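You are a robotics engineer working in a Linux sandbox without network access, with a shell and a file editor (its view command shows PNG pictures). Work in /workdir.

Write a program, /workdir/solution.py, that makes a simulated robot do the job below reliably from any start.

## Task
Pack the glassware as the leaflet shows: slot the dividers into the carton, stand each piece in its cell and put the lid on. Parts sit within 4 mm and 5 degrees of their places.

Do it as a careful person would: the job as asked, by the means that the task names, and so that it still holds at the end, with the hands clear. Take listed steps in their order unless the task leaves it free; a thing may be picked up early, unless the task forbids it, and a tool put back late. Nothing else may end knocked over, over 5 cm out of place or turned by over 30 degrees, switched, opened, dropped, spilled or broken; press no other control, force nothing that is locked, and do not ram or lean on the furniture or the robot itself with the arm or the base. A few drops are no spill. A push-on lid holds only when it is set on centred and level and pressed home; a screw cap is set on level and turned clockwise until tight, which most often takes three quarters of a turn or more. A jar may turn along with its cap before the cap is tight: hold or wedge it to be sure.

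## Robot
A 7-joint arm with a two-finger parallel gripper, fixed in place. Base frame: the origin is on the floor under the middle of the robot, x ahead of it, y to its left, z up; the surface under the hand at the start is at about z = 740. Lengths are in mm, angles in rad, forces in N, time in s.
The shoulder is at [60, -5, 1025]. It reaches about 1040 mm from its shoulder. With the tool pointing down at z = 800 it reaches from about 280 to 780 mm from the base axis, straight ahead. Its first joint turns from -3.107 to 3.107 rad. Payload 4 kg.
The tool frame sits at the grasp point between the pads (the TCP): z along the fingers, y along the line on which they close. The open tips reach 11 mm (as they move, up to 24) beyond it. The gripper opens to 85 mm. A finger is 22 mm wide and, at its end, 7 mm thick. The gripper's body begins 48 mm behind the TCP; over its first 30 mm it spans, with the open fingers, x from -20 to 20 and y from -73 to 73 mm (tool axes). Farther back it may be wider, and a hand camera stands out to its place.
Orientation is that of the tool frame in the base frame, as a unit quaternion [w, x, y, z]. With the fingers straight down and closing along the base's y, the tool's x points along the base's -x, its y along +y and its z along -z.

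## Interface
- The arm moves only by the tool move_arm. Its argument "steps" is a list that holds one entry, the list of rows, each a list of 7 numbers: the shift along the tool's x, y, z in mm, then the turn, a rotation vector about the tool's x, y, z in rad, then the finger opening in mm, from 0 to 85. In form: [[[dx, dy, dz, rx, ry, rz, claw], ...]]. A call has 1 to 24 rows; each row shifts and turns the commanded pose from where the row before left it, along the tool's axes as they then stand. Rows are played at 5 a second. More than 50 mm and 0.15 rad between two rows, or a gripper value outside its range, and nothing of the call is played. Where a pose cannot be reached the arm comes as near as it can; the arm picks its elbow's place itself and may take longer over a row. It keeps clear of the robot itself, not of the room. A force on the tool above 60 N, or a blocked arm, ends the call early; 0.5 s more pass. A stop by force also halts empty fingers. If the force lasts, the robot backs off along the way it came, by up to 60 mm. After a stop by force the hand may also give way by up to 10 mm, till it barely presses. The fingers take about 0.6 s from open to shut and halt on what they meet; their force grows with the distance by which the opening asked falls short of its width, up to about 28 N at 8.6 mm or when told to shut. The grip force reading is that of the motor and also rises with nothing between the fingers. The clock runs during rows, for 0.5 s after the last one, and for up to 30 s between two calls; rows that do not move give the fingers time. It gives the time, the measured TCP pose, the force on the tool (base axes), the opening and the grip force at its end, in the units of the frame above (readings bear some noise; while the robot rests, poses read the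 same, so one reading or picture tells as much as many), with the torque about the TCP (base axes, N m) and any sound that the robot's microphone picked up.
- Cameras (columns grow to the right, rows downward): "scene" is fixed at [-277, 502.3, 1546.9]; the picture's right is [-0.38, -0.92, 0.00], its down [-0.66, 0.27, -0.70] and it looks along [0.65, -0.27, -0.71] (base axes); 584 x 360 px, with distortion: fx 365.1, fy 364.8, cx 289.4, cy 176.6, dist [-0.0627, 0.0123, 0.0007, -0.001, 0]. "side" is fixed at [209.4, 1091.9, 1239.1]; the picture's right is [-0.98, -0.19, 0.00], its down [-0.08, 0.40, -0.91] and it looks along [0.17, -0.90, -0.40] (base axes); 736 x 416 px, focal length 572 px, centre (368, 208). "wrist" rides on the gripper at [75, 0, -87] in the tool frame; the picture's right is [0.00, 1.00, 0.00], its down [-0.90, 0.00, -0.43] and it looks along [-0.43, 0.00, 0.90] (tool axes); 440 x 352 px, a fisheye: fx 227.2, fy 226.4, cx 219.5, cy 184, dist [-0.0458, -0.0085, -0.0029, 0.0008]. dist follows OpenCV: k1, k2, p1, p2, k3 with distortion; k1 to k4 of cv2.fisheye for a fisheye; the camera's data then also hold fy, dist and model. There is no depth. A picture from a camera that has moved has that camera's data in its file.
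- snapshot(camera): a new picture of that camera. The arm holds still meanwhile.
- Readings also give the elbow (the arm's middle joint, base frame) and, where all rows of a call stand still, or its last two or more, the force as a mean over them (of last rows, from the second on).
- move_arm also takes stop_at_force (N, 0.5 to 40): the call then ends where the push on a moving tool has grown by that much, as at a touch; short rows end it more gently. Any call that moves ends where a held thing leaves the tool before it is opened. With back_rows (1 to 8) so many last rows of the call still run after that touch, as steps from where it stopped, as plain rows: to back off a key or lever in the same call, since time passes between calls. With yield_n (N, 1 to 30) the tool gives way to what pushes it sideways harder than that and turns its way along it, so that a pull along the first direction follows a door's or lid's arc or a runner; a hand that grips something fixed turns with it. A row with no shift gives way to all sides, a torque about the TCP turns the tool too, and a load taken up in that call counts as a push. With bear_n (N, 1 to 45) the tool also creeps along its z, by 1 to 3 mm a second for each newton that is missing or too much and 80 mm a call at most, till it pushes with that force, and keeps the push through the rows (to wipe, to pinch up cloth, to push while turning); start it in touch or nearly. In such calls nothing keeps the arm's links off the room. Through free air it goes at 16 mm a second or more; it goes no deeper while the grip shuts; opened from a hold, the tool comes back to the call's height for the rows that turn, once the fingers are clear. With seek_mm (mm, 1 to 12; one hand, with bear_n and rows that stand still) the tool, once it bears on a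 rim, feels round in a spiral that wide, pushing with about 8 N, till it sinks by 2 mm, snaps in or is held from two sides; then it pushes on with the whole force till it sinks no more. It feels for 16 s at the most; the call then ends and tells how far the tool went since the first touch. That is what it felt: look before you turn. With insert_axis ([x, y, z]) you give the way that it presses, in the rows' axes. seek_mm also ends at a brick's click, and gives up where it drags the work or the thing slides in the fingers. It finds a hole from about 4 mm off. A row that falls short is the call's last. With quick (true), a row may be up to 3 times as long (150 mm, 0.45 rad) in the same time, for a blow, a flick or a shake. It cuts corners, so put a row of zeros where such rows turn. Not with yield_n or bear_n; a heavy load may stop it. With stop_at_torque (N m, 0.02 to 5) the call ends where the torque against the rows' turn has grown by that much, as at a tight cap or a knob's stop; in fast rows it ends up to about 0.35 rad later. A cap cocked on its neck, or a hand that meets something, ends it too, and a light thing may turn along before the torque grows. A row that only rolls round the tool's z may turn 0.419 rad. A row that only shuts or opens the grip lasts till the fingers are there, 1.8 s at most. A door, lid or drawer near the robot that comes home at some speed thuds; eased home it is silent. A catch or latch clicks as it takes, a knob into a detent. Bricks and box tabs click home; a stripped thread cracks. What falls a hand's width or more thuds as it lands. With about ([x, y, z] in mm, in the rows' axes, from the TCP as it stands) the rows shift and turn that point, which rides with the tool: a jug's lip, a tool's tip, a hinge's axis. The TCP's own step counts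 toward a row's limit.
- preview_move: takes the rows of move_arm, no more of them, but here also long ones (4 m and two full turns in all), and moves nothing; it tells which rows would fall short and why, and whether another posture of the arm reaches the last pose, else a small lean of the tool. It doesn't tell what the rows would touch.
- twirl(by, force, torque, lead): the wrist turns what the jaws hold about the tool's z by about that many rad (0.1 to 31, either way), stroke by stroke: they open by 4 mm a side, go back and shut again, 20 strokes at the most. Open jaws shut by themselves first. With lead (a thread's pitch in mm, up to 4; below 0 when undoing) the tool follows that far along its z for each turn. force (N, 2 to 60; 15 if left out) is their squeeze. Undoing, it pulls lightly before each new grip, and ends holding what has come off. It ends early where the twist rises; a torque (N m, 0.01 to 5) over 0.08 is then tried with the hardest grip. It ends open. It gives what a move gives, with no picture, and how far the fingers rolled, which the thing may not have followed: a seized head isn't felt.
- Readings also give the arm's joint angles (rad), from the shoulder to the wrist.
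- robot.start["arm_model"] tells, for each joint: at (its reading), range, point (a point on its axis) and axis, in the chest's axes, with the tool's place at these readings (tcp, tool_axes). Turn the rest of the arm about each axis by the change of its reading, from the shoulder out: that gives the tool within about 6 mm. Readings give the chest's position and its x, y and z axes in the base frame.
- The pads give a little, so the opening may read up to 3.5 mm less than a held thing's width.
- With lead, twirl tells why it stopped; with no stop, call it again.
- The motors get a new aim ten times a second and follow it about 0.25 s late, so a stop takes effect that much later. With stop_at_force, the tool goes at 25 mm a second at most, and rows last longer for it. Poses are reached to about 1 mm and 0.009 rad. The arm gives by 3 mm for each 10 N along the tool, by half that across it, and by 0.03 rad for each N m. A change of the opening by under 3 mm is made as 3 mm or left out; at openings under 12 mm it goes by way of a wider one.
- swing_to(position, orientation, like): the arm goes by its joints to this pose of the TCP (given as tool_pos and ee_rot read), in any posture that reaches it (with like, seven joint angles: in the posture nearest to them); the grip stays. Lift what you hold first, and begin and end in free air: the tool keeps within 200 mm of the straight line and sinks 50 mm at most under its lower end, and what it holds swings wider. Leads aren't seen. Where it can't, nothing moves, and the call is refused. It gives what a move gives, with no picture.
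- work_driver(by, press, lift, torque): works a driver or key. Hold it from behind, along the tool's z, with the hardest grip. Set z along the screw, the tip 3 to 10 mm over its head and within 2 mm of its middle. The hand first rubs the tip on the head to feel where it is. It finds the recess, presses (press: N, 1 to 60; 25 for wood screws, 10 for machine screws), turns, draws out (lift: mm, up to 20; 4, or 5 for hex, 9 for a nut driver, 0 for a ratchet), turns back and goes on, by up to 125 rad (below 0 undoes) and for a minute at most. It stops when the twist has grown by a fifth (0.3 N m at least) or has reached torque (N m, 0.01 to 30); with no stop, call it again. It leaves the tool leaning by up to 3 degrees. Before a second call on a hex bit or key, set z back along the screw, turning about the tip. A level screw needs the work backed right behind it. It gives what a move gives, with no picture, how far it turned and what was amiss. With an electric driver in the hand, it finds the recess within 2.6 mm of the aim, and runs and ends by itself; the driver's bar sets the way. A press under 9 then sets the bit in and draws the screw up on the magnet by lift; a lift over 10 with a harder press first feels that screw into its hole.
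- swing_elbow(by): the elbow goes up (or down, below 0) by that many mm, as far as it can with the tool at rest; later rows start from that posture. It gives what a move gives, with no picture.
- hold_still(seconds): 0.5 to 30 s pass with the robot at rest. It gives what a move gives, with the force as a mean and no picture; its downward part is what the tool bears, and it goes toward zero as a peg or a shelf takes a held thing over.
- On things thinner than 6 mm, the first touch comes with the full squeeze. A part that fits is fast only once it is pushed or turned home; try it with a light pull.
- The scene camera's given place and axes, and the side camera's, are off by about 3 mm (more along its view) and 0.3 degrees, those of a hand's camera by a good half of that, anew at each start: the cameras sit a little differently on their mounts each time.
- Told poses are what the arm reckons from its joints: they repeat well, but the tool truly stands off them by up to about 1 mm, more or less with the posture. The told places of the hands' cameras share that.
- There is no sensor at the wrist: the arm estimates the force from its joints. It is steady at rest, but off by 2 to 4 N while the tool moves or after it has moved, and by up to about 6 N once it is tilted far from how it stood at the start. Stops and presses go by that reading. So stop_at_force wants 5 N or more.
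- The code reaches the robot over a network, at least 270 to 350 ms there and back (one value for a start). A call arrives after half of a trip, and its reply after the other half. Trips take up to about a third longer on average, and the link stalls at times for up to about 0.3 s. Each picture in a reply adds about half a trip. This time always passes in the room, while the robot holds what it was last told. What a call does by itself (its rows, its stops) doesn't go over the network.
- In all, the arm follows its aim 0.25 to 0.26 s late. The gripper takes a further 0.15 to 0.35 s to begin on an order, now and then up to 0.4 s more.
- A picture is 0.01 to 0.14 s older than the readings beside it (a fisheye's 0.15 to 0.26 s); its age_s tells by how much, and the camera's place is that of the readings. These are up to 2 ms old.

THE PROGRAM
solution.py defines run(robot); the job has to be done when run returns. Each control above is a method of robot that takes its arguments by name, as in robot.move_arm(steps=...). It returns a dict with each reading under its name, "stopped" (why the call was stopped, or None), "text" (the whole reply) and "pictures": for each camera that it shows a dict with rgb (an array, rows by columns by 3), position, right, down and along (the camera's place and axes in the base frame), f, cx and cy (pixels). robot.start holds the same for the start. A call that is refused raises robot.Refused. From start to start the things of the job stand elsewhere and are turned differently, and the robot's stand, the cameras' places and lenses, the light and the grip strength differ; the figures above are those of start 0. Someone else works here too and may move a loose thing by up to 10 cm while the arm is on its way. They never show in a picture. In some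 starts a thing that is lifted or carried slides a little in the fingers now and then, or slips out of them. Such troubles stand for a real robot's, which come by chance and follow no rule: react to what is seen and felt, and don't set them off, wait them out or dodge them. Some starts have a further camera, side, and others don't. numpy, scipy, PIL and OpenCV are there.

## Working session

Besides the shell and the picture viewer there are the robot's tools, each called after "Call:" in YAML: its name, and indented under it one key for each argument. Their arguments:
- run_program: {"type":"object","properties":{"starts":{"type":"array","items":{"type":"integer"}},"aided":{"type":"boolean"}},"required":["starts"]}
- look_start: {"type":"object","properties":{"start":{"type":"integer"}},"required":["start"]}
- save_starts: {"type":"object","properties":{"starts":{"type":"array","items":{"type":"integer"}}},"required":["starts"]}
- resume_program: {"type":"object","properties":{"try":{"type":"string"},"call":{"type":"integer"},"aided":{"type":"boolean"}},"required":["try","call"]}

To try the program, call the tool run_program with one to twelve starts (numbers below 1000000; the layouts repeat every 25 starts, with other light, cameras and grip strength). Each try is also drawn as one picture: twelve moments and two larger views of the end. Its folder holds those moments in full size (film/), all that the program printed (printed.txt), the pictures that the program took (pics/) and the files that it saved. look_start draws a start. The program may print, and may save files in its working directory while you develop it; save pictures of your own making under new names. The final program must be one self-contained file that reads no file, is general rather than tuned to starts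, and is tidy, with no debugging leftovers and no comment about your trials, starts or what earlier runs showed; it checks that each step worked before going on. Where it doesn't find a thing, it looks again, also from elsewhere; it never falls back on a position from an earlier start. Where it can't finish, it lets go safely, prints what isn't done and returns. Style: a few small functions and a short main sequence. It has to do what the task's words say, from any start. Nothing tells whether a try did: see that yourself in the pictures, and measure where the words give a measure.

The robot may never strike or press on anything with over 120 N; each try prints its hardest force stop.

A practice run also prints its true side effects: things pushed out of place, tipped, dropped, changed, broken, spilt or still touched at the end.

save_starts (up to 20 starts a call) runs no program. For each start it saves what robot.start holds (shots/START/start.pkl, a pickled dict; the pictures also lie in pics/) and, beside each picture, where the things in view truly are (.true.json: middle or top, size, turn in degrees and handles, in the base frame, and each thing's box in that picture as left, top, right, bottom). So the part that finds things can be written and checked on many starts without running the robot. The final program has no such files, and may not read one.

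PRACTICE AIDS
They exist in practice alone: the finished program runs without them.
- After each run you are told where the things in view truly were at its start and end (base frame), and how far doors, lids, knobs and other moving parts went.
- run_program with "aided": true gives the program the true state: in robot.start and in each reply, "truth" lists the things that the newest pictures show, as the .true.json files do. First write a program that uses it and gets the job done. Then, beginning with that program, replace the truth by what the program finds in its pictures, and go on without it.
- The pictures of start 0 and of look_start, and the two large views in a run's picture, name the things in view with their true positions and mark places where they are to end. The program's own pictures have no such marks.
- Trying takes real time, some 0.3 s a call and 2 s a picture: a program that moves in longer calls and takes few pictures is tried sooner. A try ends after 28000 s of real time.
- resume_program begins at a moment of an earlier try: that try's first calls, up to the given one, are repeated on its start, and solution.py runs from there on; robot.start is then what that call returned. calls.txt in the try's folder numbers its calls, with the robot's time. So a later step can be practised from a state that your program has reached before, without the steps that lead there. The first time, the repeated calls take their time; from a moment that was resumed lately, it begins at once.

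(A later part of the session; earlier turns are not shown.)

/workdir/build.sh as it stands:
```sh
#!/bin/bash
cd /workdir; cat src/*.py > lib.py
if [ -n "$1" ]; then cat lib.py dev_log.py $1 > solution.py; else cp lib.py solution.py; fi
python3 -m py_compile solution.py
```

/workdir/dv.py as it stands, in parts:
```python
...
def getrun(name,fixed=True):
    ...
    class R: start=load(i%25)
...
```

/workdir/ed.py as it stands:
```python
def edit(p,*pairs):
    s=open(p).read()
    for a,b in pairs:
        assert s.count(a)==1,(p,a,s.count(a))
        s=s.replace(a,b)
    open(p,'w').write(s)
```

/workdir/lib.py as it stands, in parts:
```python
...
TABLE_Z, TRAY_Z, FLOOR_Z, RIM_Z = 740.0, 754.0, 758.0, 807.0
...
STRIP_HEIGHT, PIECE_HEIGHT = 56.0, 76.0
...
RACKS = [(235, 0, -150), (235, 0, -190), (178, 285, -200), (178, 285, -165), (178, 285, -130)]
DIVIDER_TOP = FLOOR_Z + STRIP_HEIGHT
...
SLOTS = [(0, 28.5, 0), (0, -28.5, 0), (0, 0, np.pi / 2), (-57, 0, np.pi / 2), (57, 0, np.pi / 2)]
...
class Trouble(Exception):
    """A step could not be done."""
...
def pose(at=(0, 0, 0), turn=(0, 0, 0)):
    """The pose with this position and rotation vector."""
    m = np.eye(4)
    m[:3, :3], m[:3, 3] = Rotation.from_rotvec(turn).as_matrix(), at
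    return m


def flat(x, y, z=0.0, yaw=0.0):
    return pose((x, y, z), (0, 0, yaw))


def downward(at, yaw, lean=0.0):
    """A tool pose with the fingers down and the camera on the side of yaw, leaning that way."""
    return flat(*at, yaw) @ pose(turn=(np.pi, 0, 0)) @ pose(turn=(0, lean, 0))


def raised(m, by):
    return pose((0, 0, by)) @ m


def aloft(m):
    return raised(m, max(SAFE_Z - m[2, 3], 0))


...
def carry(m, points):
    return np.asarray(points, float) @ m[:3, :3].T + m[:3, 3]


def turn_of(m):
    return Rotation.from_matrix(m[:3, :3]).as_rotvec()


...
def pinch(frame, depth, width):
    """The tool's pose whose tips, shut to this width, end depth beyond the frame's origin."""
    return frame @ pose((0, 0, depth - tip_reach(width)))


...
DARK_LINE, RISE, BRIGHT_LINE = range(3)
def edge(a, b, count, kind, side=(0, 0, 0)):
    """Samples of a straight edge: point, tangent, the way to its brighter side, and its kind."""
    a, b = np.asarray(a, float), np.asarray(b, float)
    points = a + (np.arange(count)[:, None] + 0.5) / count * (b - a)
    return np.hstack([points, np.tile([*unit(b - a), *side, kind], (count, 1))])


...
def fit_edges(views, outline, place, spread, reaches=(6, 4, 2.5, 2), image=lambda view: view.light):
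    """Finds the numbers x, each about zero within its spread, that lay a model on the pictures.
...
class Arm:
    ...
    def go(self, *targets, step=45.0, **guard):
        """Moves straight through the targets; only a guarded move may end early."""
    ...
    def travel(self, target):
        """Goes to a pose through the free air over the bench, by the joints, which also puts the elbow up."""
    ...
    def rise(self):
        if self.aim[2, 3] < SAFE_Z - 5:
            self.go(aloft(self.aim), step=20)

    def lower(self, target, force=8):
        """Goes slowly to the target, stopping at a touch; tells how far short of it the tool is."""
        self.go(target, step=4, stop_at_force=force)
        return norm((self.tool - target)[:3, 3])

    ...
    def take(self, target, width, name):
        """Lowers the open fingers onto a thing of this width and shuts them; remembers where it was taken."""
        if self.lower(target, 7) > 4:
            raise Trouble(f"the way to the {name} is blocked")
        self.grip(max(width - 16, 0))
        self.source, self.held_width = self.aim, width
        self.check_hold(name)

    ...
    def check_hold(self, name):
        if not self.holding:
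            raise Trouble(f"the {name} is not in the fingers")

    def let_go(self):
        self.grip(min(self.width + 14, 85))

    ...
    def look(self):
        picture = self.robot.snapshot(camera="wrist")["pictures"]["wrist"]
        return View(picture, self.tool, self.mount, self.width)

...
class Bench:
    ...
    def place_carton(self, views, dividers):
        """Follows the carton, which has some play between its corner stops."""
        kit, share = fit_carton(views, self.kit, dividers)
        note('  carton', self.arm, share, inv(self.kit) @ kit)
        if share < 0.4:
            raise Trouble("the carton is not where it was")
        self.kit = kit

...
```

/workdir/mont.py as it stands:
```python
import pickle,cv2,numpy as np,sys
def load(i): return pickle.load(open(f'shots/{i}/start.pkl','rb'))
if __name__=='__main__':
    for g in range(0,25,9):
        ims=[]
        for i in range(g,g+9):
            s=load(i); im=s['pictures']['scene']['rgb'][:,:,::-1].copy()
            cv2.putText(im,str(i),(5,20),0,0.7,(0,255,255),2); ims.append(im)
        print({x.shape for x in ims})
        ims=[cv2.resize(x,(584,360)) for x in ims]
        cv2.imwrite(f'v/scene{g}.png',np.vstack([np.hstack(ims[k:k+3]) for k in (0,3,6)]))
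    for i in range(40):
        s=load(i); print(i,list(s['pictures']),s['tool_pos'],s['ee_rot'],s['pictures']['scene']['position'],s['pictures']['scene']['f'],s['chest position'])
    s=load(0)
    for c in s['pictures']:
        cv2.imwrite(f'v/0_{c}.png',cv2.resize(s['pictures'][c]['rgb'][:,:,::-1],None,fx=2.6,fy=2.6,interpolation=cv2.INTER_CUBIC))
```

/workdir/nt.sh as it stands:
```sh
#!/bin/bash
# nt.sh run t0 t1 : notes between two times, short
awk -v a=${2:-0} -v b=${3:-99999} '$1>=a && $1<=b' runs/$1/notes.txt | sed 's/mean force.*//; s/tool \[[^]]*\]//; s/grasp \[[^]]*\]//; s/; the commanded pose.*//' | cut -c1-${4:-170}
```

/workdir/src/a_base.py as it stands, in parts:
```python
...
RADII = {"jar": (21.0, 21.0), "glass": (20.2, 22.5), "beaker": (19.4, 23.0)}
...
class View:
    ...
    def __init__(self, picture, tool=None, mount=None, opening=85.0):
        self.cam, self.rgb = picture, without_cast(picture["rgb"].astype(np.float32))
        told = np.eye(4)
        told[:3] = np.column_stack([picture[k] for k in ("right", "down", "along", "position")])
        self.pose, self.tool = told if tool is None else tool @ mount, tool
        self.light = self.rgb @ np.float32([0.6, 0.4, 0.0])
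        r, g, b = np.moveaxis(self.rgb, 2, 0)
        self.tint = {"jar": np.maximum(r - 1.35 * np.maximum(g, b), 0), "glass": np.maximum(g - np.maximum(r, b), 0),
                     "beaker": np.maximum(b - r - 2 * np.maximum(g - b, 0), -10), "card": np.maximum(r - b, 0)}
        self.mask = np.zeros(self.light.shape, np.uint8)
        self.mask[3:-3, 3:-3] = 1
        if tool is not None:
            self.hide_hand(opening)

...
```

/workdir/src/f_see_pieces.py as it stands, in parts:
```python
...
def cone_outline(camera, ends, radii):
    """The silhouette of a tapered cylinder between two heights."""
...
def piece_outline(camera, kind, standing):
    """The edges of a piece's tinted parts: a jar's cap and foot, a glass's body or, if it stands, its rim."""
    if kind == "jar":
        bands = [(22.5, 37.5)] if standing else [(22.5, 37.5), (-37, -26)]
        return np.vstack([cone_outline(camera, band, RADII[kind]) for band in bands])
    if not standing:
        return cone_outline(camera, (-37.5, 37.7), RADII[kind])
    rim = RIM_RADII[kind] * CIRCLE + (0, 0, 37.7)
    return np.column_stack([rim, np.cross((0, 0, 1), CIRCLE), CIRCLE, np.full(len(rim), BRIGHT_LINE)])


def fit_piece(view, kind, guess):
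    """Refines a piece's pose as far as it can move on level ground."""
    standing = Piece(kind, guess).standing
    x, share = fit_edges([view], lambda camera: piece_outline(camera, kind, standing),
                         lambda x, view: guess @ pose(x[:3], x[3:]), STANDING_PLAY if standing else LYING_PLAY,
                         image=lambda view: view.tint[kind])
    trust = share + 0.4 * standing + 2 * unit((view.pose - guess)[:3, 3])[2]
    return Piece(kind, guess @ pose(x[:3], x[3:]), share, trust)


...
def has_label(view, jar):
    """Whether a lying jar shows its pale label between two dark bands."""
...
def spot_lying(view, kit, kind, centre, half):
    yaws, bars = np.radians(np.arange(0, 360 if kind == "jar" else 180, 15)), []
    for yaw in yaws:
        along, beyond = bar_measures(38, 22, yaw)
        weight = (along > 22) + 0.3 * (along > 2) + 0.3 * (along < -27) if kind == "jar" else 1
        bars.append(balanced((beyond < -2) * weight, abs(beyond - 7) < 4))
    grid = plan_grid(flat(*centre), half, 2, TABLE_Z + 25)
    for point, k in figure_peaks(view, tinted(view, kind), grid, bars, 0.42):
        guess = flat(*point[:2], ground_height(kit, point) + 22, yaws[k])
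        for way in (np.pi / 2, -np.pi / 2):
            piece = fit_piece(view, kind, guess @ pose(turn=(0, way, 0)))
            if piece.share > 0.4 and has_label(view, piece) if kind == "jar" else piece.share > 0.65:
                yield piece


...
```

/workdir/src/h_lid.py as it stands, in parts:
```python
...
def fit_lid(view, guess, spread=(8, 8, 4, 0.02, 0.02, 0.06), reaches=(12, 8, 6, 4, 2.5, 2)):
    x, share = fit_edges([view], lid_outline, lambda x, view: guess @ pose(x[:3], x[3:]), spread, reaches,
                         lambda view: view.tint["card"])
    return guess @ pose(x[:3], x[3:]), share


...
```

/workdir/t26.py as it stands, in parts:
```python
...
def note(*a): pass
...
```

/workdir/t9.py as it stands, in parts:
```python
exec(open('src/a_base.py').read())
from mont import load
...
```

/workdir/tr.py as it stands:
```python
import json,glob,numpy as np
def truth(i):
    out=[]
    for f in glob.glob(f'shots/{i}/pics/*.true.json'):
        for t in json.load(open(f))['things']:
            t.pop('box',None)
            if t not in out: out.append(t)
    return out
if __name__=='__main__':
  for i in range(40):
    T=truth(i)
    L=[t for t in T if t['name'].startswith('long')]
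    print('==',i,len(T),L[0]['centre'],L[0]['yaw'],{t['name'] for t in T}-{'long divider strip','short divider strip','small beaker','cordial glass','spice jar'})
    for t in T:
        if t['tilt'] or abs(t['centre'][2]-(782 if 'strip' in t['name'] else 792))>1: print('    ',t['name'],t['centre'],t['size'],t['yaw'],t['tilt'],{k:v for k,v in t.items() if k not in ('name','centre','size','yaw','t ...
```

```bash
cd /workdir && python3 - <<'E'
from ed import edit
edit('src/f_see_pieces.py',
('''    """The edges of a piece's tinted parts: a jar's cap and foot, a glass's body or, if it stands, its rim."""
    if kind == "jar":
        bands = [(22.5, 37.5)] if standing else [(22.5, 37.5), (-37, -26)]
        return np.vstack([cone_outline(camera, band, RADII[kind]) for band in bands])
    if not standing:
        return cone_outline(camera, (-37.5, 37.7), RADII[kind])
''','''    """The edges of a piece's tinted parts: its body but for a jar's label or, if it stands, its cap or rim."""
    if not standing:
        body = cone_outline(camera, (-37.3, 37.6), RADII[kind])
        return body[abs(body[:, 2] + 12) > 14] if kind == "jar" else body
    if kind == "jar":
        return cone_outline(camera, (22.5, 37.5), RADII[kind])
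'''),
('''                         image=lambda view: view.tint[kind])''','''                         image=lambda view: view.tint["brown" if kind == "jar" and not standing else kind])'''),
('''            if piece.share > 0.4 and has_label(view, piece) if kind == "jar" else piece.share > 0.65:''','''            if piece.share > 0.65 and (kind != "jar" or has_label(view, piece)):'''))
edit('src/a_base.py',('"card": np','"brown": np'))
edit('src/h_lid.py',('tint["card"]','tint["brown"]'))
E
./build.sh x_none.py; python3 t60.py; cat t49.py
```

```text
016_start206 44 field MISS [-511. -105.  762.] 158
016_start704 58 near [ 0.07  5.6  -0.29 -3.99] [-510. -187.  762.] 110
miss 1
0 56 [ 0.913 -0.176  0.432 -0.866] [0.074 0.73  0.705 8.767] 0.6896551724137931
1 26 [ 0.826 -0.317  0.129  1.582] [0.168 1.418 0.849 9.625] 0.07407407407407407
exec(open('/workdir/t26.py').read().split("\nif __name__")[0])
import os
def survey_views(name):
    L,V=getrun(name); a,K,F=scene(L['start']%25)
    notes=open(f'runs/{name}/notes.txt').read().split('\n'); idx=[]
    for l in notes:
        w=l.split()
        if len(w)>2 and w[2]=='near' and idx: break
        if len(w)>2 and w[2]=='field': idx.append(int(w[1][1:]))
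    return L,[V[i] for i in idx],K,F
def centre(v):
    return (v.tool@pose((0,0,170)))[:3,3]
tot=np.zeros(4,int)
for name in sorted(os.path.basename(d) for d in glob.glob('runs/01[2-9]_*')+glob.glob('runs/02*')):
    try: L,S,K,F=survey_views(name)
    except Exception as e: print(name,repr(e)); continue
    if not S: continue
    loose=[]; nfalse=0; nhit=0
    for v in S[:4]:
        point=centre(v)
        loose = [p for p in loose if apart(p.at, point) > 70]
        for piece in sorted(spot_pieces(v, K, point, 200), key=lambda p: -p.trust):
            ok=any(q.kind==piece.kind and q.standing==piece.standing and apart(q.at,piece.at)<8 for q in F.loose); nhit+=ok; nfalse+=not ok
            if not any(piece.overlaps(p) for p in [p for p in loose if p.trust >= piece.trust]):
                loose = [p for p in loose if not piece.overlaps(p)] + [piece]
    f=lambda p:'%s%s(%d,%d)%.2f' % (p.kind[0], '' if p.standing else '_', *carry(inv(K), p.at)[:2], p.share)
    same=lambda p,q:q.kind==p.kind and q.standing==p.standing and apart(q.at,p.at)<8
    miss=[f(q) for q in F.loose if not any(same(p,q) for p in loose)]; false=[f(p) for p in loose if not any(same(p,q) for q in F.loose)]
    tot+=(nhit,nfalse,len(miss),len(false))
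    print(name,len(S),nhit,nfalse,'miss',*miss,'| false',*false,flush=True)
print(tot)
```

```bash
cd /workdir && (sed -i "s/runs\/01\[2-9\]_/runs\/01[5-9]_/; s/S\[:4\]/S[:5]/" t49.py; python3 t49.py > o1.txt 2>&1 &) ; ./nt.sh 018_start2003 330 640 230; ls runs/018_start2003
```

```text
337 v41 down 2.34 [0.398, 1.016, 0.274, 0.888, -0.241, 1.265, -0.173] F [1.2, 0.2, 1.0] w 43.7
340 v42   filled 0.60 [-0.5 0.3 0.1 | -0 0 0] F [1.1, -1.2, 0.7] w 57.6
340 v42 == jar 3 F [1.1, -1.2, 0.7] w 57.6
345 v43 field b(-195,-94)1.00 b(-175,-163)1.00 g(-275,-94)0.78 g(-367,-87)0.78 g(-399,-210)0.92 g(-276,66)0.97 b(-196,65)1.00 b(-205,-18)1.00 j_(-292,192)0.50 [-202.0 182.0 742.7 | 0 0 -80] F [1.8, -0.4, 0.3] w 85.2 
353 v44 near 0.42 [1.2 -0.3 -0.4 | 7 -1 -0] room 7.88 in [-8.8 -0.0 -3.7 | -1736 -0 -2618] F [2.3, 0.5, 1.6] w 62.4
360 v45 field b(-195,-94)1.00 b(-175,-163)1.00 g(-275,-94)0.78 g(-367,-87)0.78 g(-399,-210)0.92 g(-276,66)0.97 b(-196,65)1.00 b(-205,-18)1.00 j_(-292,191)0.55 [-198.0 182.0 742.7 | 0 0 -80] F [1.7, -0.5, 0.4] w 85.2 
360 v46 TROUBLE the jar is not where it was seen F [1.7, -0.5, 0.4] w 85.2 
364 v47 field b(-195,-94)1.00 b(-175,-163)1.00 g(-275,-94)0.78 g(-367,-87)0.78 g(-399,-210)0.92 g(-276,66)0.97 b(-196,65)1.00 b(-205,-18)1.00 j_(-292,192)0.47 [-202.0 178.0 742.7 | 0 0 -40] F [1.2, -0.5, 0.6] w 85.2
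371 v48 near 0.47 [1.4 -0.5 0.2 | -13 -1 -0] room 7.81 in [-8.8 -0.0 -3.7 | -1736 -0 -2618] F [1.8, 0.3, 0.1] w 62.4
394 v48 down 1.31 [0.621, 0.726, 0.314, 1.92, 0.408, 0.396, -1.545] F [1.0, -1.9, -1.8] w 43.7
406 v49 field b(-195,-94)1.00 b(-175,-163)1.00 g(-275,-94)0.78 g(-367,-87)0.78 g(-399,-210)0.92 g(-276,66)0.97 b(-196,65)1.00 b(-205,-18)1.00  F [-0.8, 0.0, -0.3] w 85.2 
410 v50 field b(-195,-94)1.00 g(-367,-87)0.78 g(-399,-210)0.92 g(-276,66)0.97 b(-196,65)1.00 b(-205,-18)1.00 b(-176,-163)1.00 g(-276,-94)0.78  F [1.0, -0.8, 0.2] w 85.2
414 v51 field b(-195,-94)1.00 g(-399,-210)0.92 g(-276,66)0.97 b(-196,65)1.00 b(-205,-18)1.00 b(-176,-163)1.00 g(-276,-94)0.78 g(-365,-87)0.81 j_(-506,-95)0.47  F [-0.8, -1.5, -0.2] w 85.2
417 v52 field b(-195,-94)1.00 g(-399,-210)0.92 g(-276,66)0.97 b(-196,65)1.00 b(-205,-18)1.00 b(-176,-163)1.00 g(-276,-94)0.78 g(-365,-87)0.81 j_(-507,-95)0.49  F [-0.9, -1.7, -0.1] w 85.2
426 v53 near 0.55 [0.2 -2.1 -1.7 | -47 -8 0] room 7.58 in [-8.8 -0.0 9.7 | -2618 -0 -1736] F [1.7, -1.3, 0.1] w 62.4
447 v53 SHORT [3.9 0.2 -1.0 | 5 4 -5] stopped in row 24: the force on the tool changed by as much as was asked
447 v53 down 43.77 [-0.518, 1.189, -0.367, 1.251, -0.602, 1.48, 2.391] F [0.0, 0.9, 2.7] w 43.7 stopped in row 24: the force on the tool changed by as much as was asked
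474 v54 field b(-195,-94)1.00 g(-399,-210)0.92 g(-276,66)0.97 b(-196,65)1.00 b(-205,-18)1.00 b(-176,-163)1.00 g(-276,-94)0.78 g(-365,-87)0.81 j_(-507,-95)0.49 j_(0,-175)0.52  F [-0.4, 0.1, -0.3] w 85.2 
474 v55 TROUBLE the jar does not go down F [-0.4, 0.1, -0.3] w 85.2 
478 v56 field b(-195,-94)1.00 g(-399,-210)0.92 g(-276,66)0.97 b(-196,65)1.00 b(-205,-18)1.00 b(-176,-163)1.00 g(-276,-94)0.78 g(-365,-87)0.81 j_(-507,-95)0.49  F [-0.2, -0.7, -1.7] w 85.2
483 v57 field b(-195,-94)1.00 g(-399,-210)0.92 g(-276,66)0.97 b(-196,65)1.00 b(-205,-18)1.00 b(-176,-163)1.00 g(-276,-94)0.78 g(-365,-87)0.81 j_(-506,-91)0.49  F [0.2, -0.7, 0.7] w 85.2
491 v58 near 0.54 [0.4 -0.7 -1.5 | -35 -8 0] room 7.66 in [-8.8 -0.0 9.7 | -2618 -0 -1736] F [1.4, 0.0, -1.5] w 62.4
512 v58 SHORT [8.9 0.9 -3.3 | -4 -2 -1] stopped in row 24: the force on the tool changed by as much as was asked
512 v58 down 49.29 [-0.522, 1.175, -0.37, 1.262, -0.606, 1.475, 2.386] F [1.4, 0.7, 1.5] w 43.2 stopped in row 24: the force on the tool changed by as much as was asked
540 v59 field b(-195,-94)1.00 g(-399,-210)0.92 g(-276,66)0.97 b(-196,65)1.00 b(-205,-18)1.00 b(-176,-163)1.00 g(-276,-94)0.78 g(-365,-87)0.81 j_(-506,-91)0.49 j_(0,-175)0.54  F [0.1, 0.1, 0.4] w 85.2 
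540 v60 TROUBLE the jar does not go down F [0.1, 0.1, 0.4] w 85.2 
544 v61 field b(-195,-94)1.00 g(-399,-210)0.92 g(-276,66)0.97 b(-196,65)1.00 b(-205,-18)1.00 b(-176,-163)1.00 g(-276,-94)0.78 g(-365,-87)0.81 j_(-506,-91)0.49  F [0.5, -0.7, -0.1] w 85.2
549 v62 field b(-195,-94)1.00 g(-399,-210)0.92 g(-276,66)0.97 b(-196,65)1.00 b(-205,-18)1.00 b(-176,-163)1.00 g(-276,-94)0.78 g(-365,-87)0.81 j_(-503,-95)0.53  F [0.2, -1.1, -0.4] w 85.2
558 v63 near 0.54 [0.5 -2.4 -2.3 | -43 -8 0] room 7.54 in [-8.8 -0.0 9.7 | -2618 -0 -1736] F [1.7, -0.4, 1.1] w 62.4
578 v63 SHORT [4.5 0.2 -0.9 | 2 2 1] stopped in row 24: the force on the tool changed by as much as was asked
578 v63 down 44.33 [-0.543, 1.194, -0.412, 1.262, -0.571, 1.456, 2.367] F [0.4, 0.6, 2.3] w 43.2 stopped in row 24: the force on the tool changed by as much as was asked
606 v64 field b(-195,-94)1.00 g(-399,-210)0.92 g(-276,66)0.97 b(-196,65)1.00 b(-205,-18)1.00 b(-176,-163)1.00 g(-276,-94)0.78 g(-365,-87)0.81 j_(-503,-95)0.53 j_(0,-174)0.54  F [0.1, -1.7, -0.7] w 85.2 
606 v65 TROUBLE the jar does not go down F [0.1, -1.7, -0.7] w 85.2 
610 v66 field b(-195,-94)1.00 g(-399,-210)0.92 g(-276,66)0.97 b(-196,65)1.00 b(-205,-18)1.00 b(-176,-163)1.00 g(-276,-94)0.78 g(-365,-87)0.81 j_(-503,-95)0.53  F [0.9, -2.4, -0.1] w 85.2
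615 v67 field b(-195,-94)1.00 g(-399,-210)0.92 g(-276,66)0.97 b(-196,65)1.00 b(-205,-18)1.00 b(-176,-163)1.00 g(-276,-94)0.78 g(-365,-87)0.81 j_(-502,-93)0.52  F [2.2, -1.1, 0.9] w 85.2
624 v68 near 0.55 [0.4 -2.1 -1.5 | -47 -7 0] room 7.62 in [-8.8 -0.0 9.7 | -2618 -0 -1736] F [1.5, -1.1, 1.1] w 62.4
calls.txt
film
film.png
log.pkl
notes.txt
pics
printed.txt
solution.py
```

```bash
cd /workdir && ./nt.sh 018_start2015 0 260 200; cat runs/018_start2015/printed.txt; grep -h "divider" runs/*/printed.txt | sed 's/^[0-9]* //' | sort | uniq -c | sort -rn | head -30
```

```text
0 v-1 == finding the carton F [0.0, 0.0, 0.0] w 85.0
45 v5 == divider 1 F [-1.0, -1.1, -0.9] w 85.0
49 v6 rack 1.00 [0.4 -150.2 810.0 | 0 0 -0] F [-0.5, -0.6, 0.0] w 85.0
58 v7 SHORT [-16.9 -0.1 45.4 | -0 -0 0] stopped in row 5: the held thing left the tool
58 v8 TROUBLE the arm was stopped on its way F [-0.6, -1.7, -2.5] w 0.0 stopped in row 5: the held thing left the tool
64 v9 rack 1.00 [0.3 -149.8 810.0 | 0 0 5] F [-1.0, -1.5, 0.0] w 85.0
72 v10 SHORT [-14.2 0.6 37.4 | 3 -2 0] stopped in row 5: the held thing left the tool
72 v11 TROUBLE the arm was stopped on its way F [0.2, -0.5, -3.5] w 0.0 stopped in row 5: the held thing left the tool
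78 v12 rack 0.90 [6.2 -151.6 810.0 | 0 0 3] F [-0.8, -0.3, 0.3] w 85.0
91 v14   carton 0.87 [0.4 -0.2 -0.0 | 0 0 1] F [-1.1, 0.1, 0.3] w 2.7
91 v14 hover 0.77 [1.0 -0.0 0.0 | 0 -0 4] F [-1.1, 0.1, 0.3] w 2.7
101 v14 SHORT [4.8 0.2 -11.3 | -3 -3 -2] stopped in row 11: the force on the tool changed by as much as was asked
101 v14 down 12.23 F [-1.6, -0.4, 3.2] w 3.1 stopped in row 11: the force on the tool changed by as much as was asked
104 v15 seated 0.88 [0.0 28.1 814.0 | 0 0 1] F [0.6, 0.0, -3.8] w 16.8
104 v15 == divider 2 F [0.6, 0.0, -3.8] w 16.8
109 v16 rack 0.96 [0.3 -190.0 810.0 | 0 0 -0] F [0.1, 0.0, -0.8] w 85.0
122 v18   carton 0.83 [-0.6 0.0 -0.1 | 0 0 2] F [-0.3, 0.7, 0.0] w 2.7
122 v18 hover 0.77 [-0.4 0.0 -0.0 | 0 0 -0] F [-0.3, 0.7, 0.0] w 2.7
132 v18 down 1.35 F [0.2, -0.3, 1.6] w 2.7
135 v19 seated 0.92 [-0.0 -28.3 814.0 | 0 0 -2] F [-0.1, 0.3, -0.9] w 16.8
135 v19 == divider 3 F [-0.1, 0.3, -0.9] w 16.8
140 v20 rack 1.00 [284.1 -201.0 810.0 | 0 0 -2] F [-0.4, -0.6, -0.5] w 84.6
154 v22   carton 0.73 [-0.4 0.7 0.7 | 0 0 -1] F [-1.4, 0.3, 0.0] w 2.7
154 v22 hover 1.00 [-0.0 -0.0 0.0 | 0 0 0] F [-1.4, 0.3, 0.0] w 2.7
162 v22 SHORT [1.7 -0.1 -4.2 | -1 3 -2] stopped in row 2: the force on the tool changed by as much as was asked
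162 v22 down 4.57 F [-0.5, -1.6, 0.2] w 2.7 stopped in row 2: the force on the tool changed by as much as was asked
163 v23   carton 0.78 [0.2 -0.1 -0.2 | 0 0 -2] F [-0.4, -0.8, -2.1] w 2.7
163 v23 hover 1.00 [-0.0 0.0 0.0 | 0 -0 -0] F [-0.4, -0.8, -2.1] w 2.7
171 v23 SHORT [1.2 -0.1 -4.1 | -1 -3 3] stopped in row 2: the force on the tool changed by as much as was asked
171 v23 down 4.30 F [-1.2, -1.1, -0.6] w 2.7 stopped in row 2: the force on the tool changed by as much as was asked
172 v24   carton 0.80 [0.0 0.1 -0.1 | 0 0 -3] F [-1.3, 0.9, -2.2] w 2.7
172 v24 hover 1.00 [-0.1 0.0 0.0 | -0 -0 -0] F [-1.3, 0.9, -2.2] w 2.7
182 v24 SHORT [13.0 0.3 -37.2 | -2 3 -2] stopped in row 4: the force on the tool changed by as much as was asked
182 v24 down 39.39 F [-0.9, -0.8, 1.0] w 2.7 stopped in row 4: the force on the tool changed by as much as was asked
182 v25 TROUBLE the divider does not go down F [-0.9, -0.8, 1.0] w 2.7 stopped in row 4: the force on the tool changed by as much as was asked
202 v26 rack 1.00 [283.9 -200.4 810.0 | 0 0 3] F [-0.2, -0.2, -1.3] w 85.0
216 v28   carton 0.77 [-0.2 -0.8 -0.1 | 0 0 3] F [-0.1, -1.9, -1.6] w 2.7
216 v28 hover 1.00 [-0.1 -0.0 0.0 | 0 -0 0] F [-0.1, -1.9, -1.6] w 2.7
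225 v28 SHORT [13.4 -0.6 -37.0 | 2 12 -2] stopped in row 4: the force on the tool changed by as much as was asked
225 v28 down 39.37 F [-1.7, -1.0, -0.5] w 2.7 stopped in row 4: the force on the tool changed by as much as was asked
226 v29   carton 0.77 [-0.4 -0.7 0.0 | 0 0 -0] F [-0.7, -1.6, -2.9] w 2.7
226 v29 hover 1.00 [-0.2 0.0 0.0 | 0 -0 -1] F [-0.7, -1.6, -2.9] w 2.7
236 v29 SHORT [14.9 -0.1 -36.9 | -3 -2 -2] stopped in row 4: the force on the tool changed by as much as was asked
236 v29 down 39.76 F [-0.6, -1.5, 1.2] w 2.7 stopped in row 4: the force on the tool changed by as much as was asked
237 v30   carton 0.77 [0.4 0.5 -0.1 | 0 0 2] F [-0.4, 0.9, -2.6] w 2.7
237 v30 hover 1.00 [-0.2 -0.0 0.0 | 0 -0 0] F [-0.4, 0.9, -2.6] w 2.7
246 v30 SHORT [12.0 -0.4 -37.0 | 1 0 1] stopped in row 4: the force on the tool changed by as much as was asked
246 v30 down 38.95 F [-0.5, -0.9, 0.5] w 2.7 stopped in row 4: the force on the tool changed by as much as was asked
246 v31 TROUBLE the divider does not go down F [-0.5, -0.9, 0.5] w 2.7 stopped in row 4: the force on the tool changed by as much as was asked
260 v31 SHORT [3.8 1.1 -15.0 | -11 -3 -5] stopped in row 7: the force on the tool changed by as much as was asked
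58 divider 1 the arm was stopped on its way
72 divider 1 the arm was stopped on its way
182 divider 3 the divider does not go down
246 divider 3 the divider does not go down
267 divider 3 the divider is not in its rack
271 divider 3 the divider is not in its rack
275 divider 3 the divider is not in its rack
280 divider 3 the divider is not in its rack
Stopped because the divider is not in its rack. Not done: divider 3, divider 4, divider 5, finding the pieces, jar 1, jar 2, jar 3, jar 4, glass 1, glass 2, glass 3, glass 4, beaker 1, beaker 2, beaker 3, beaker 4, checking the cells, the lid
      5 divider 5 the divider has slid in the fingers
      4 strip2 a divider does not enter
      4 divider 3 the divider is not in its rack
      3 divider 1 the arm was stopped on its way
      2 divider 5 the way to the divider is blocked
      2 divider 3 the divider has slid in the fingers
      2 divider 3 the divider does not go down
      2 divider 2 the arm was stopped on its way
      1 the way to a divider is blocked
      1 strip4 the way to a divider is blocked
      1 strip2 a divider is not in its rack
      1 divider 5 the arm was stopped on its way
      1 divider 4 the arm was stopped on its way
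      1 divider 3 the arm was stopped on its way
      1 divider 2 the divider has slid in the fingers
      1 divider 1 the divider does not go down
      1 a divider does not enter
      1 [{'name': 'long divider strip', 'centre': [389.0, 148.0, 782.0], 'size': [235.0, 3.0, 56.0], 'yaw': -45.0, 'tilt': 0, 'foot_top_z': [754.0, 810.0]}, {'name': 'long divider strip', 'centre': [417.0, 177.0, 782.0], 'size': [235.0, 3.0, 56.0], 'yaw': -45.0, 'tilt': 0, 'foot_top_z': [754.0, 810.0]}, {'name': 'short divider strip', 'centre': [583.0, -60.0, 782.0], 'size': [178.0, 3.0, 56.0], 'yaw': -45.0, 'tilt': 0, 'foot_top_z': [754.0, 810.0]}, {'name': 'short divider strip', 'centre': [608.0, -35.0, 782.0], 'size': [178.0, 3.0, 56.0], 'yaw': -45.0, 'tilt': 0, 'foot_top_z': [754.0, 810.0]}, {'name': 'short divider strip', 'centre': [633.0, -11.0, 782.0], 'size': [178.0, 3.0, 56.0], 'yaw': -45.0, 'tilt': 0, 'foot_top_z': [754.0, 810.0]}, {'name': 'small beaker', 'centre': [262.0, 297.0, 792.0], 'size': [46.0, 46.0, 76.0], 'yaw': -45.0, 'tilt': 0, 'foot_top_z': [754.0, 830.0]}, {'name': 'small beaker', 'centre': [318.0, 354.0, 792.0], 'size': [46.0, 46.0, 76.0], 'yaw': -45.0, 'tilt': 0, 'foot_top_z': [754.0, 830.0]}, {'name': 'small beaker', 'centre': [375.0, 410.0, 792.0], 'size': [46.0, 46.0, 76.0], 'yaw': -45.0, 'tilt': 0, 'foot_top_z': [754.0, 830.0]}, {'name': 'small beaker', 'centre': [431.0, 467.0, 792.0], 'size': [46.0, 46.0, 76.0], 'yaw': -45.0, 'tilt': 0, 'foot_top_z': [754.0, 830.0]}, {'name': 'cordial glass', 'centre': [93.0, 454.0, 792.0], 'size': [46.0, 46.0, 76.0], 'yaw': 172.0, 'tilt': 0, 'foot_top_z': [754.0, 830.0]}, {'name': 'cordial glass', 'centre': [262.0, 410.0, 792.0], 'size': [46.0, 46.0, 76.0], 'yaw': -45.0, 'tilt': 0, 'foot_top_z': [754.0, 830.0]}, {'name': 'cordial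 glass', 'centre': [318.0, 467.0, 792.0], 'size': [46.0, 46.0, 76.0], 'yaw': -45.0, 'tilt': 0, 'foot_top_z': [754.0, 830.0]}, {'name': 'cordial glass', 'centre': [375.0, 523.0, 792.0], 'size': [46.0, 46.0, 76.0], 'yaw': -45.0, 'tilt': 0, 'foot_top_z': [754.0, 830.0]}, {'name': 'spice jar', 'centre': [148.0, 410.0, 792.0], 'size': [44.0, 44.0, 76.0], 'yaw': -45.0, 'tilt': 0, 'foot_top_z': [754.0, 830.0]}, {'name': 'spice jar', 'centre': [205.0, 467.0, 792.0], 'size': [44.0, 44.0, 76.0], 'yaw': -45.0, 'tilt': 0, 'foot_top_z': [754.0, 830.0]}, {'name': 'spice jar', 'centre': [255.0, 535.0, 792.0], 'size': [44.0, 44.0, 76.0], 'yaw': -87.0, 'tilt': 0, 'foot_top_z': [754.0, 830.0]}]
      1 Stopped because the divider is not in its rack. Not done: divider 3, divider 4, divider 5, finding the pieces, jar 1, jar 2, jar 3, jar 4, glass 1, glass 2, glass 3, glass 4, beaker 1, beaker 2, beaker 3, beaker 4, checking the cells, the lid
```

```bash
cd /workdir && python3 dv.py 018_start2015 "[6,7,9,11,12,13,14,15,16,19,22,25]" 3 1.2; cat o1.txt | tail -50
```

```text
015_start103 5 22 9 miss | false g_(-388,-235)0.71 j(-354,64)1.00
```

View /workdir/v/a.png

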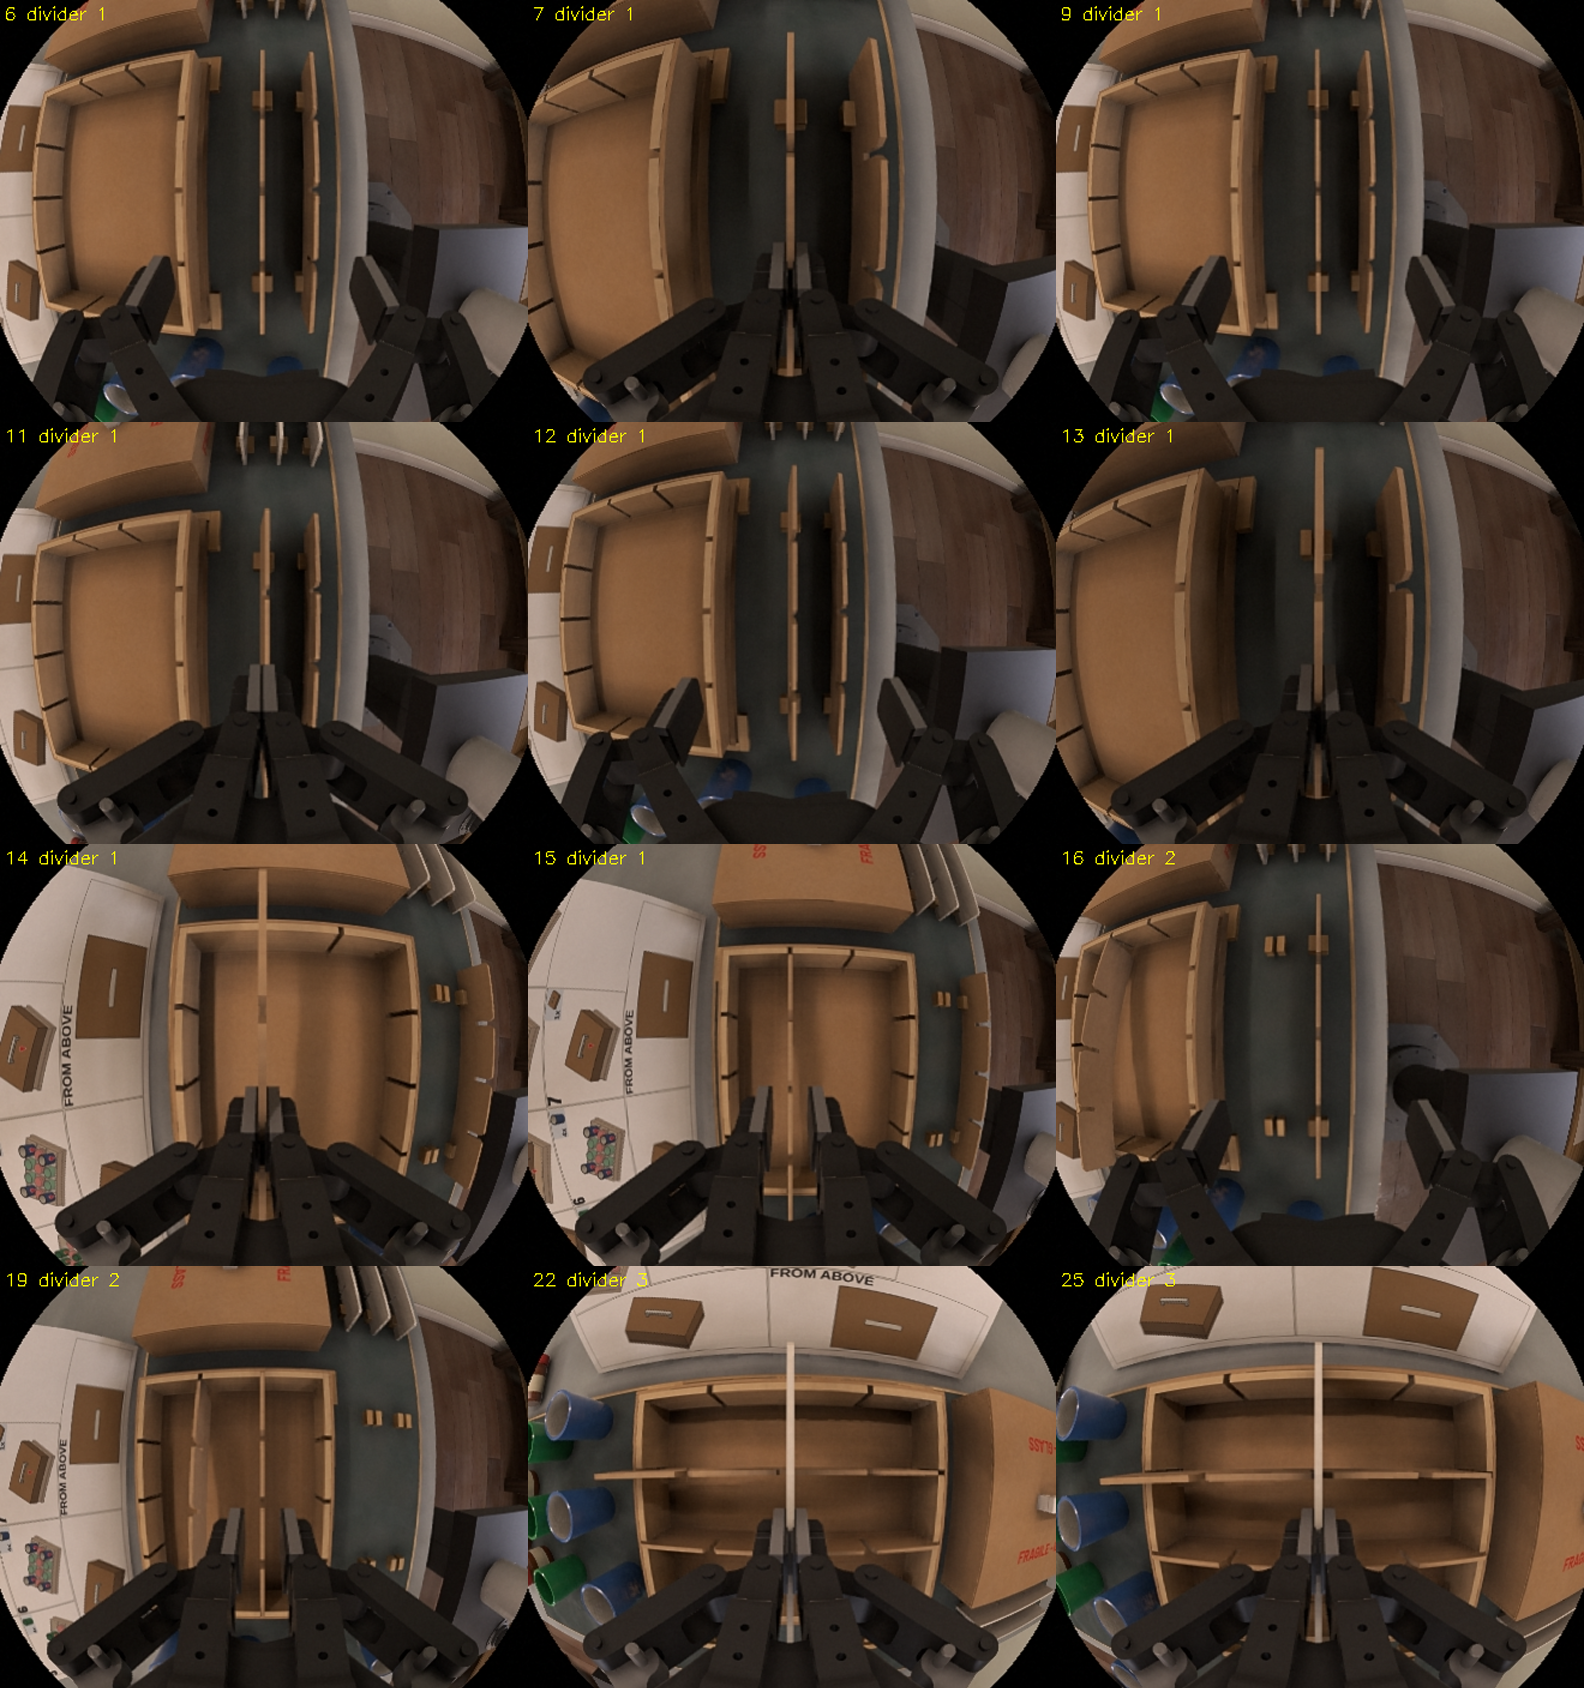

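```bash
cd /workdir && cp src/e_dividers.py /tmp/e_old.py && cat > src/e_dividers.py <<'E'


# ---------------------------------------------------------------- the dividers

STRIP_GRASP = pinch(downward((0, 0, -10), 0, 0.35), 12, 3)


def fit_strip(views, length, guess, spread, reaches=(6, 4, 2.5, 2)):
    """The pose of the middle of a strip's top edge, and the share of that edge that agrees. Blur may widen it."""
    def place(x):
        return guess @ pose(x[:3], (0, *x[3:5]))

    half = length / 2
    outline = np.vstack([edge((6 - half, 1.5 * s, 0), (half - 6, 1.5 * s, 0), 24, RISE, (0, -s, 0)) for s in (1, -1)]
                        + [edge((s * half, -0.3, -3), (s * half, 0.3, -3), 2, RISE, (-s, 0, 0)) for s in (1, -1)])
    x, share = fit_edges(views, lambda camera: outline, lambda x, view: place(x) @ np.diag([1, 1 + x[5], 1, 1]),
                         (*spread, 0.3), reaches)
    return place(x), share


def held_strip(view, length, held):
    """The held strip's pose in the tool's frame, as the view shows it."""
    strip, share = fit_strip([view], length, view.tool @ held, (4, 2, 0.1, 0.0003, 0.02))
    return inv(view.tool) @ strip, share


def propped(strip, place):
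    """Whether a strip stands higher than it should in this place, be it at one end only."""
    return max(abs(carry(inv(place) @ strip, [(-90, 0, 0), (90, 0, 0)])[:, 2])) > 5


def see_strip(arm, length, place):
    """The pose of the strip that stands at this place or is propped up there, or None."""
    arm.claw, wide = 85.0, (10, 6, 4, 2.5, 2)
    arm.travel(place @ flat(-40, -60, 85) @ STRIP_GRASP)
    side = arm.look()
    arm.go(place @ flat(-40, 0, 85) @ STRIP_GRASP, step=20)
    top = arm.look()
    guesses = [place @ pose((0, 0, (a + b) / 2), (0, (a - b) / length, 0))
               for a, b in itertools.product((0, 16, 32, 48), repeat=2)]
    strip, share = max((fit_strip([side, top], length, guess, (6, 4, 6, 0.06, 0.03), wide) for guess in guesses),
                       key=lambda fit: fit[1])
    note('strip', arm, share, inv(place) @ strip)
    if not propped(strip, place):
        strip, share = fit_strip([top], length, place, (4, 4, 0.1, 0.0003, 0.03), wide)
        note('  top', arm, share, inv(place) @ strip)
    return strip if share > 0.55 else None


def take_strip(arm, length, strip):
    """Grips a strip and returns its pose in the tool's frame. The grasp leans, which shows the far end."""
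    arm.claw = 14.0
    arm.go(raised(strip @ STRIP_GRASP, 32), step=15)
    arm.take(strip @ STRIP_GRASP, 3, "divider")
    held = inv(arm.tool) @ strip
    gripped, _ = held_strip(arm.look(), length, held)
    return gripped @ flat(0.3 * (inv(gripped) @ held)[0, 3], 0)


def slot_pose(kit, number):
    x, y, yaw = SLOTS[number]
    return kit @ flat(x, y, DIVIDER_TOP, yaw)


def insert_strip(bench, number, held):
    """Lowers the held strip into its grooves, feeling for them from side to side, and lets it go."""
    def tool(height, along=0.0, aside=0.0):
        return slot_pose(bench.kit, number) @ flat(along, aside, height - FLOOR_Z) @ inv(held)

    arm = bench.arm
    arm.rise()
    arm.go(aloft(tool(RIM_Z)), step=25)
    for along, sweep in ((0, 1.2), (1.2, 1.8), (-1.2, 1.8), (2.5, 2.5), (-2.5, 2.5)):
        arm.go(tool(DIVIDER_TOP + 10), step=15)
        arm.check_hold("divider")
        view = arm.look()
        bench.place_carton([view], number)
        seen, share = held_strip(view, RACKS[number][0], held)
        note('hover', arm, share, inv(held) @ seen)
        if share > 0.5:
            held = seen @ flat((inv(seen) @ held)[0, 3], 0)
        arm.go(tool(RIM_Z + 2, along), step=4)
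        arm.go(*[tool(RIM_Z - 1.5, along, aside) for aside in (0, sweep, -sweep, 0)], step=0.6)
        if arm.lower(tool(RIM_Z - 8, along), 6) < 3:
            short = arm.lower(tool(FLOOR_Z - 1.5), 12)
            note('down', arm, short)
            arm.let_go()
            return
    raise Trouble("the divider does not go into its grooves")


def seated(strip, slot):
    return strip is not None and not propped(strip, slot) and abs((inv(slot) @ strip)[1, 3]) < 3.5


def fit_divider(bench, number):
    """Slots in a divider. One that has left its rack is looked for in the carton, and set anew if it sits askew."""
    arm, (length, x, y), slot = bench.arm, RACKS[number], slot_pose(bench.kit, number)
    strip = see_strip(arm, length, bench.kit @ flat(x, y, TRAY_Z + STRIP_HEIGHT))
    if strip is None and (strip := see_strip(arm, length, slot)) is None:
        raise Trouble("the divider is neither in its rack nor in the carton")
    if not seated(strip, slot):
        insert_strip(bench, number, take_strip(arm, length, strip))
        slot = slot_pose(bench.kit, number)
        if not seated(see_strip(arm, length, slot), slot):
            raise Trouble("the divider is not down in its grooves")
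E
./build.sh x_none.py; cat x_strips.py; cat > t63.py <<'E'
exec(open('/workdir/t26.py').read().split("\nif __name__")[0])
import os
def two(views,length,place):
    guesses = [place @ pose((0, 0, (a + b) / 2), (0, (a - b) / length, 0)) for a, b in itertools.product((0, 16, 32, 48), repeat=2)]
    return max((fit_strip(views, length, guess, (6, 4, 6, 0.06, 0.03), (10,6,4,2.5,2)) for guess in guesses), key=lambda fit: fit[1])
f=lambda m:'[%.1f %.1f %.1f | %.0f %.0f %.0f]' % (*m[:3, 3], *(1000 * turn_of(m)))
for name in sys.argv[1:]:
    L,V=getrun(name); K=L['kit']; R={};S={}
    for l in open(f'runs/{name}/notes.txt'):
        w=l.split()
        if w[2]=='==' and w[3]=='divider': k=int(w[4])-1
        if w[2]=='rack': R.setdefault(k,int(w[1][1:]))
        if w[2]=='seated': S[k]=int(w[1][1:])
    for k,j in((1,0),(4,2),(3,2)):
        if k in R:
            P=K@flat(*RACKS[k][1:],810); t0=time.time(); s,sh=two([V[R[j]],V[R[k]]],RACKS[k][0],P); print(name,'rack',k,round(sh,2),f(inv(P)@s),round(time.time()-t0,1))
    for k,j in((0,1),(2,3)):
        if j in S:
            P=slot_pose(K,k); s,sh=two([V[S[j]],V[S[k]]],RACKS[k][0],P); print(name,'slot',k,round(sh,2),f(inv(P)@s))
E
python3 t63.py 018_start2015 018_start2001 018_start2002 018_start2006 018_start2013 018_start2023; cat o1.txt
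```

```text
def run(robot):
    arm = Arm(robot)
    try:
        LOG['kit'] = kit = calibrate(arm, find_kit(arm))
        for k, (rack, slot) in enumerate(zip(RACKS, SLOTS)):
            LOG['tag'] = f'strip{k}'
            fit_divider(arm, kit, rack, slot)
    except Trouble as e:
        print(e)
    finally:
        dump()
018_start2015 rack 1 1.0 [0.2 -0.2 -1.1 | 0 0 1] 0.8
018_start2015 slot 0 1.0 [-3.5 -0.7 25.3 | -0 227 2]
018_start2001 rack 1 0.95 [2.0 0.0 -2.1 | -0 16 -1] 0.8
018_start2001 rack 4 0.99 [-0.0 -0.2 -0.5 | -0 -1 1] 0.8
018_start2001 rack 3 0.95 [-0.1 0.0 -1.5 | -0 -7 -0] 0.8
018_start2001 slot 0 0.92 [4.3 0.8 -3.1 | 0 3 -1]
018_start2001 slot 2 0.98 [4.0 -1.3 -0.3 | -0 -3 -2]
018_start2002 rack 1 1.0 [0.4 0.3 0.1 | -0 3 -2] 0.6
018_start2002 rack 4 0.96 [0.3 0.5 -0.2 | -0 5 -1] 0.7
018_start2002 rack 3 0.98 [0.1 0.6 -0.8 | -0 -7 -2] 0.7
018_start2002 slot 0 0.94 [3.1 1.6 -0.6 | 0 -3 -0]
018_start2002 slot 2 1.0 [4.5 0.4 -4.1 | -0 5 -3]
018_start2006 rack 1 1.0 [-0.7 0.2 -0.8 | -0 -7 1] 0.8
018_start2006 rack 4 1.0 [-0.0 0.3 -0.9 | -0 6 2] 0.7
018_start2006 rack 3 0.97 [-0.2 -0.0 -0.0 | -0 -2 0] 0.8
018_start2006 slot 0 0.96 [2.3 0.7 0.8 | 0 -7 -3]
018_start2006 slot 2 0.98 [2.9 0.2 0.3 | -0 -5 -1]
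018_start2013 rack 1 1.0 [-1.0 0.0 -1.2 | -0 -6 1] 0.8
018_start2013 rack 4 1.0 [0.2 -0.1 0.1 | -0 3 3] 0.8
018_start2013 rack 3 1.0 [-0.2 0.0 -0.4 | -0 -3 1] 0.8
018_start2013 slot 0 1.0 [0.9 0.5 2.7 | 0 -2 2]
018_start2013 slot 2 0.98 [3.5 0.2 -1.5 | 0 -2 -1]
018_start2023 rack 1 1.0 [-0.2 0.2 -0.6 | 0 -1 1] 0.8
018_start2023 rack 4 0.96 [0.1 0.4 -0.3 | -0 -9 -1] 0.6
018_start2023 rack 3 0.96 [-0.6 0.3 -0.1 | 0 -8 0] 0.9
018_start2023 slot 0 0.98 [1.7 0.1 -0.9 | 0 -25 -3]
018_start2023 slot 2 0.98 [3.4 0.6 -0.7 | 0 4 3]
015_start103 5 22 9 miss | false g_(-388,-235)0.71 j(-354,64)1.00
015_start117 5 26 10 miss j(-267,-217)1.00 | false j(-354,65)1.00
015_start120 5 26 8 miss | false j(-314,61)0.92
015_start123 5 31 6 miss | false j(-357,46)1.00
015_start222 5 26 9 miss b(-184,-216)1.00 | false j(-355,65)0.97
015_start305 5 23 6 miss b(-195,-175)1.00 | false j(-345,102)1.00
015_start408 5 31 6 miss b(-194,-217)1.00 | false g_(-320,-232)0.78
015_start519 5 29 5 miss b(-202,-200)1.00 | false j(-356,65)1.00
016_start117 5 29 5 miss | false j(-353,64)1.00
016_start120 5 36 5 miss | false j(-314,61)0.97
016_start206 5 33 7 miss | false j(-355,66)0.97
016_start316 5 34 5 miss j_(-395,195)1.00 | false j_(-374,194)0.91
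016_start408 5 36 1 miss | false
016_start418 5 32 4 miss j_(-375,189)1.00 | false j_(-359,175)0.87
016_start511 5 31 4 miss j_(-389,190)1.00 | false j_(-389,176)0.93
016_start615 5 38 6 miss j_(-405,194)1.00 | false j_(-386,172)0.93
016_start704 5 30 7 miss | false j(-355,66)0.97
016_start807 5 35 5 miss | false j(-393,68)0.97
017_start1000 6 30 6 miss | false j(-354,81)1.00
017_start1001 6 31 4 miss | false j(-343,56)0.97
017_start1006 6 33 6 miss | false j(-355,66)0.97
```

```bash
cd /workdir && python3 - <<'E'
from ed import edit
edit('src/e_dividers.py',('''    return max(abs(carry(inv(place) @ strip, [(-90, 0, 0), (90, 0, 0)])[:, 2])) > 5''','''    return max(carry(inv(place) @ strip, [(-90, 0, 0), (90, 0, 0)])[:, 2]) > 6'''))
E
cat > x_strips.py <<'E'

_ins = insert_strip
DONE = set()
def insert_strip(bench, number, held):
    s = int(abs(bench.kit[1, 3])) % 2 * 2 - 1
    if number not in DONE and number in (0, 2, 4):
        held = held @ flat(4.5 * s * (-1) ** (number // 2), 0)
    DONE.add(number)
    _ins(bench, number, held)
def survey(bench):
    raise SystemError
_run2 = run
def run(robot):
    with suppress(SystemError):
        _run2(robot)
E
./build.sh x_strips.py
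```

```text
(no output)
```

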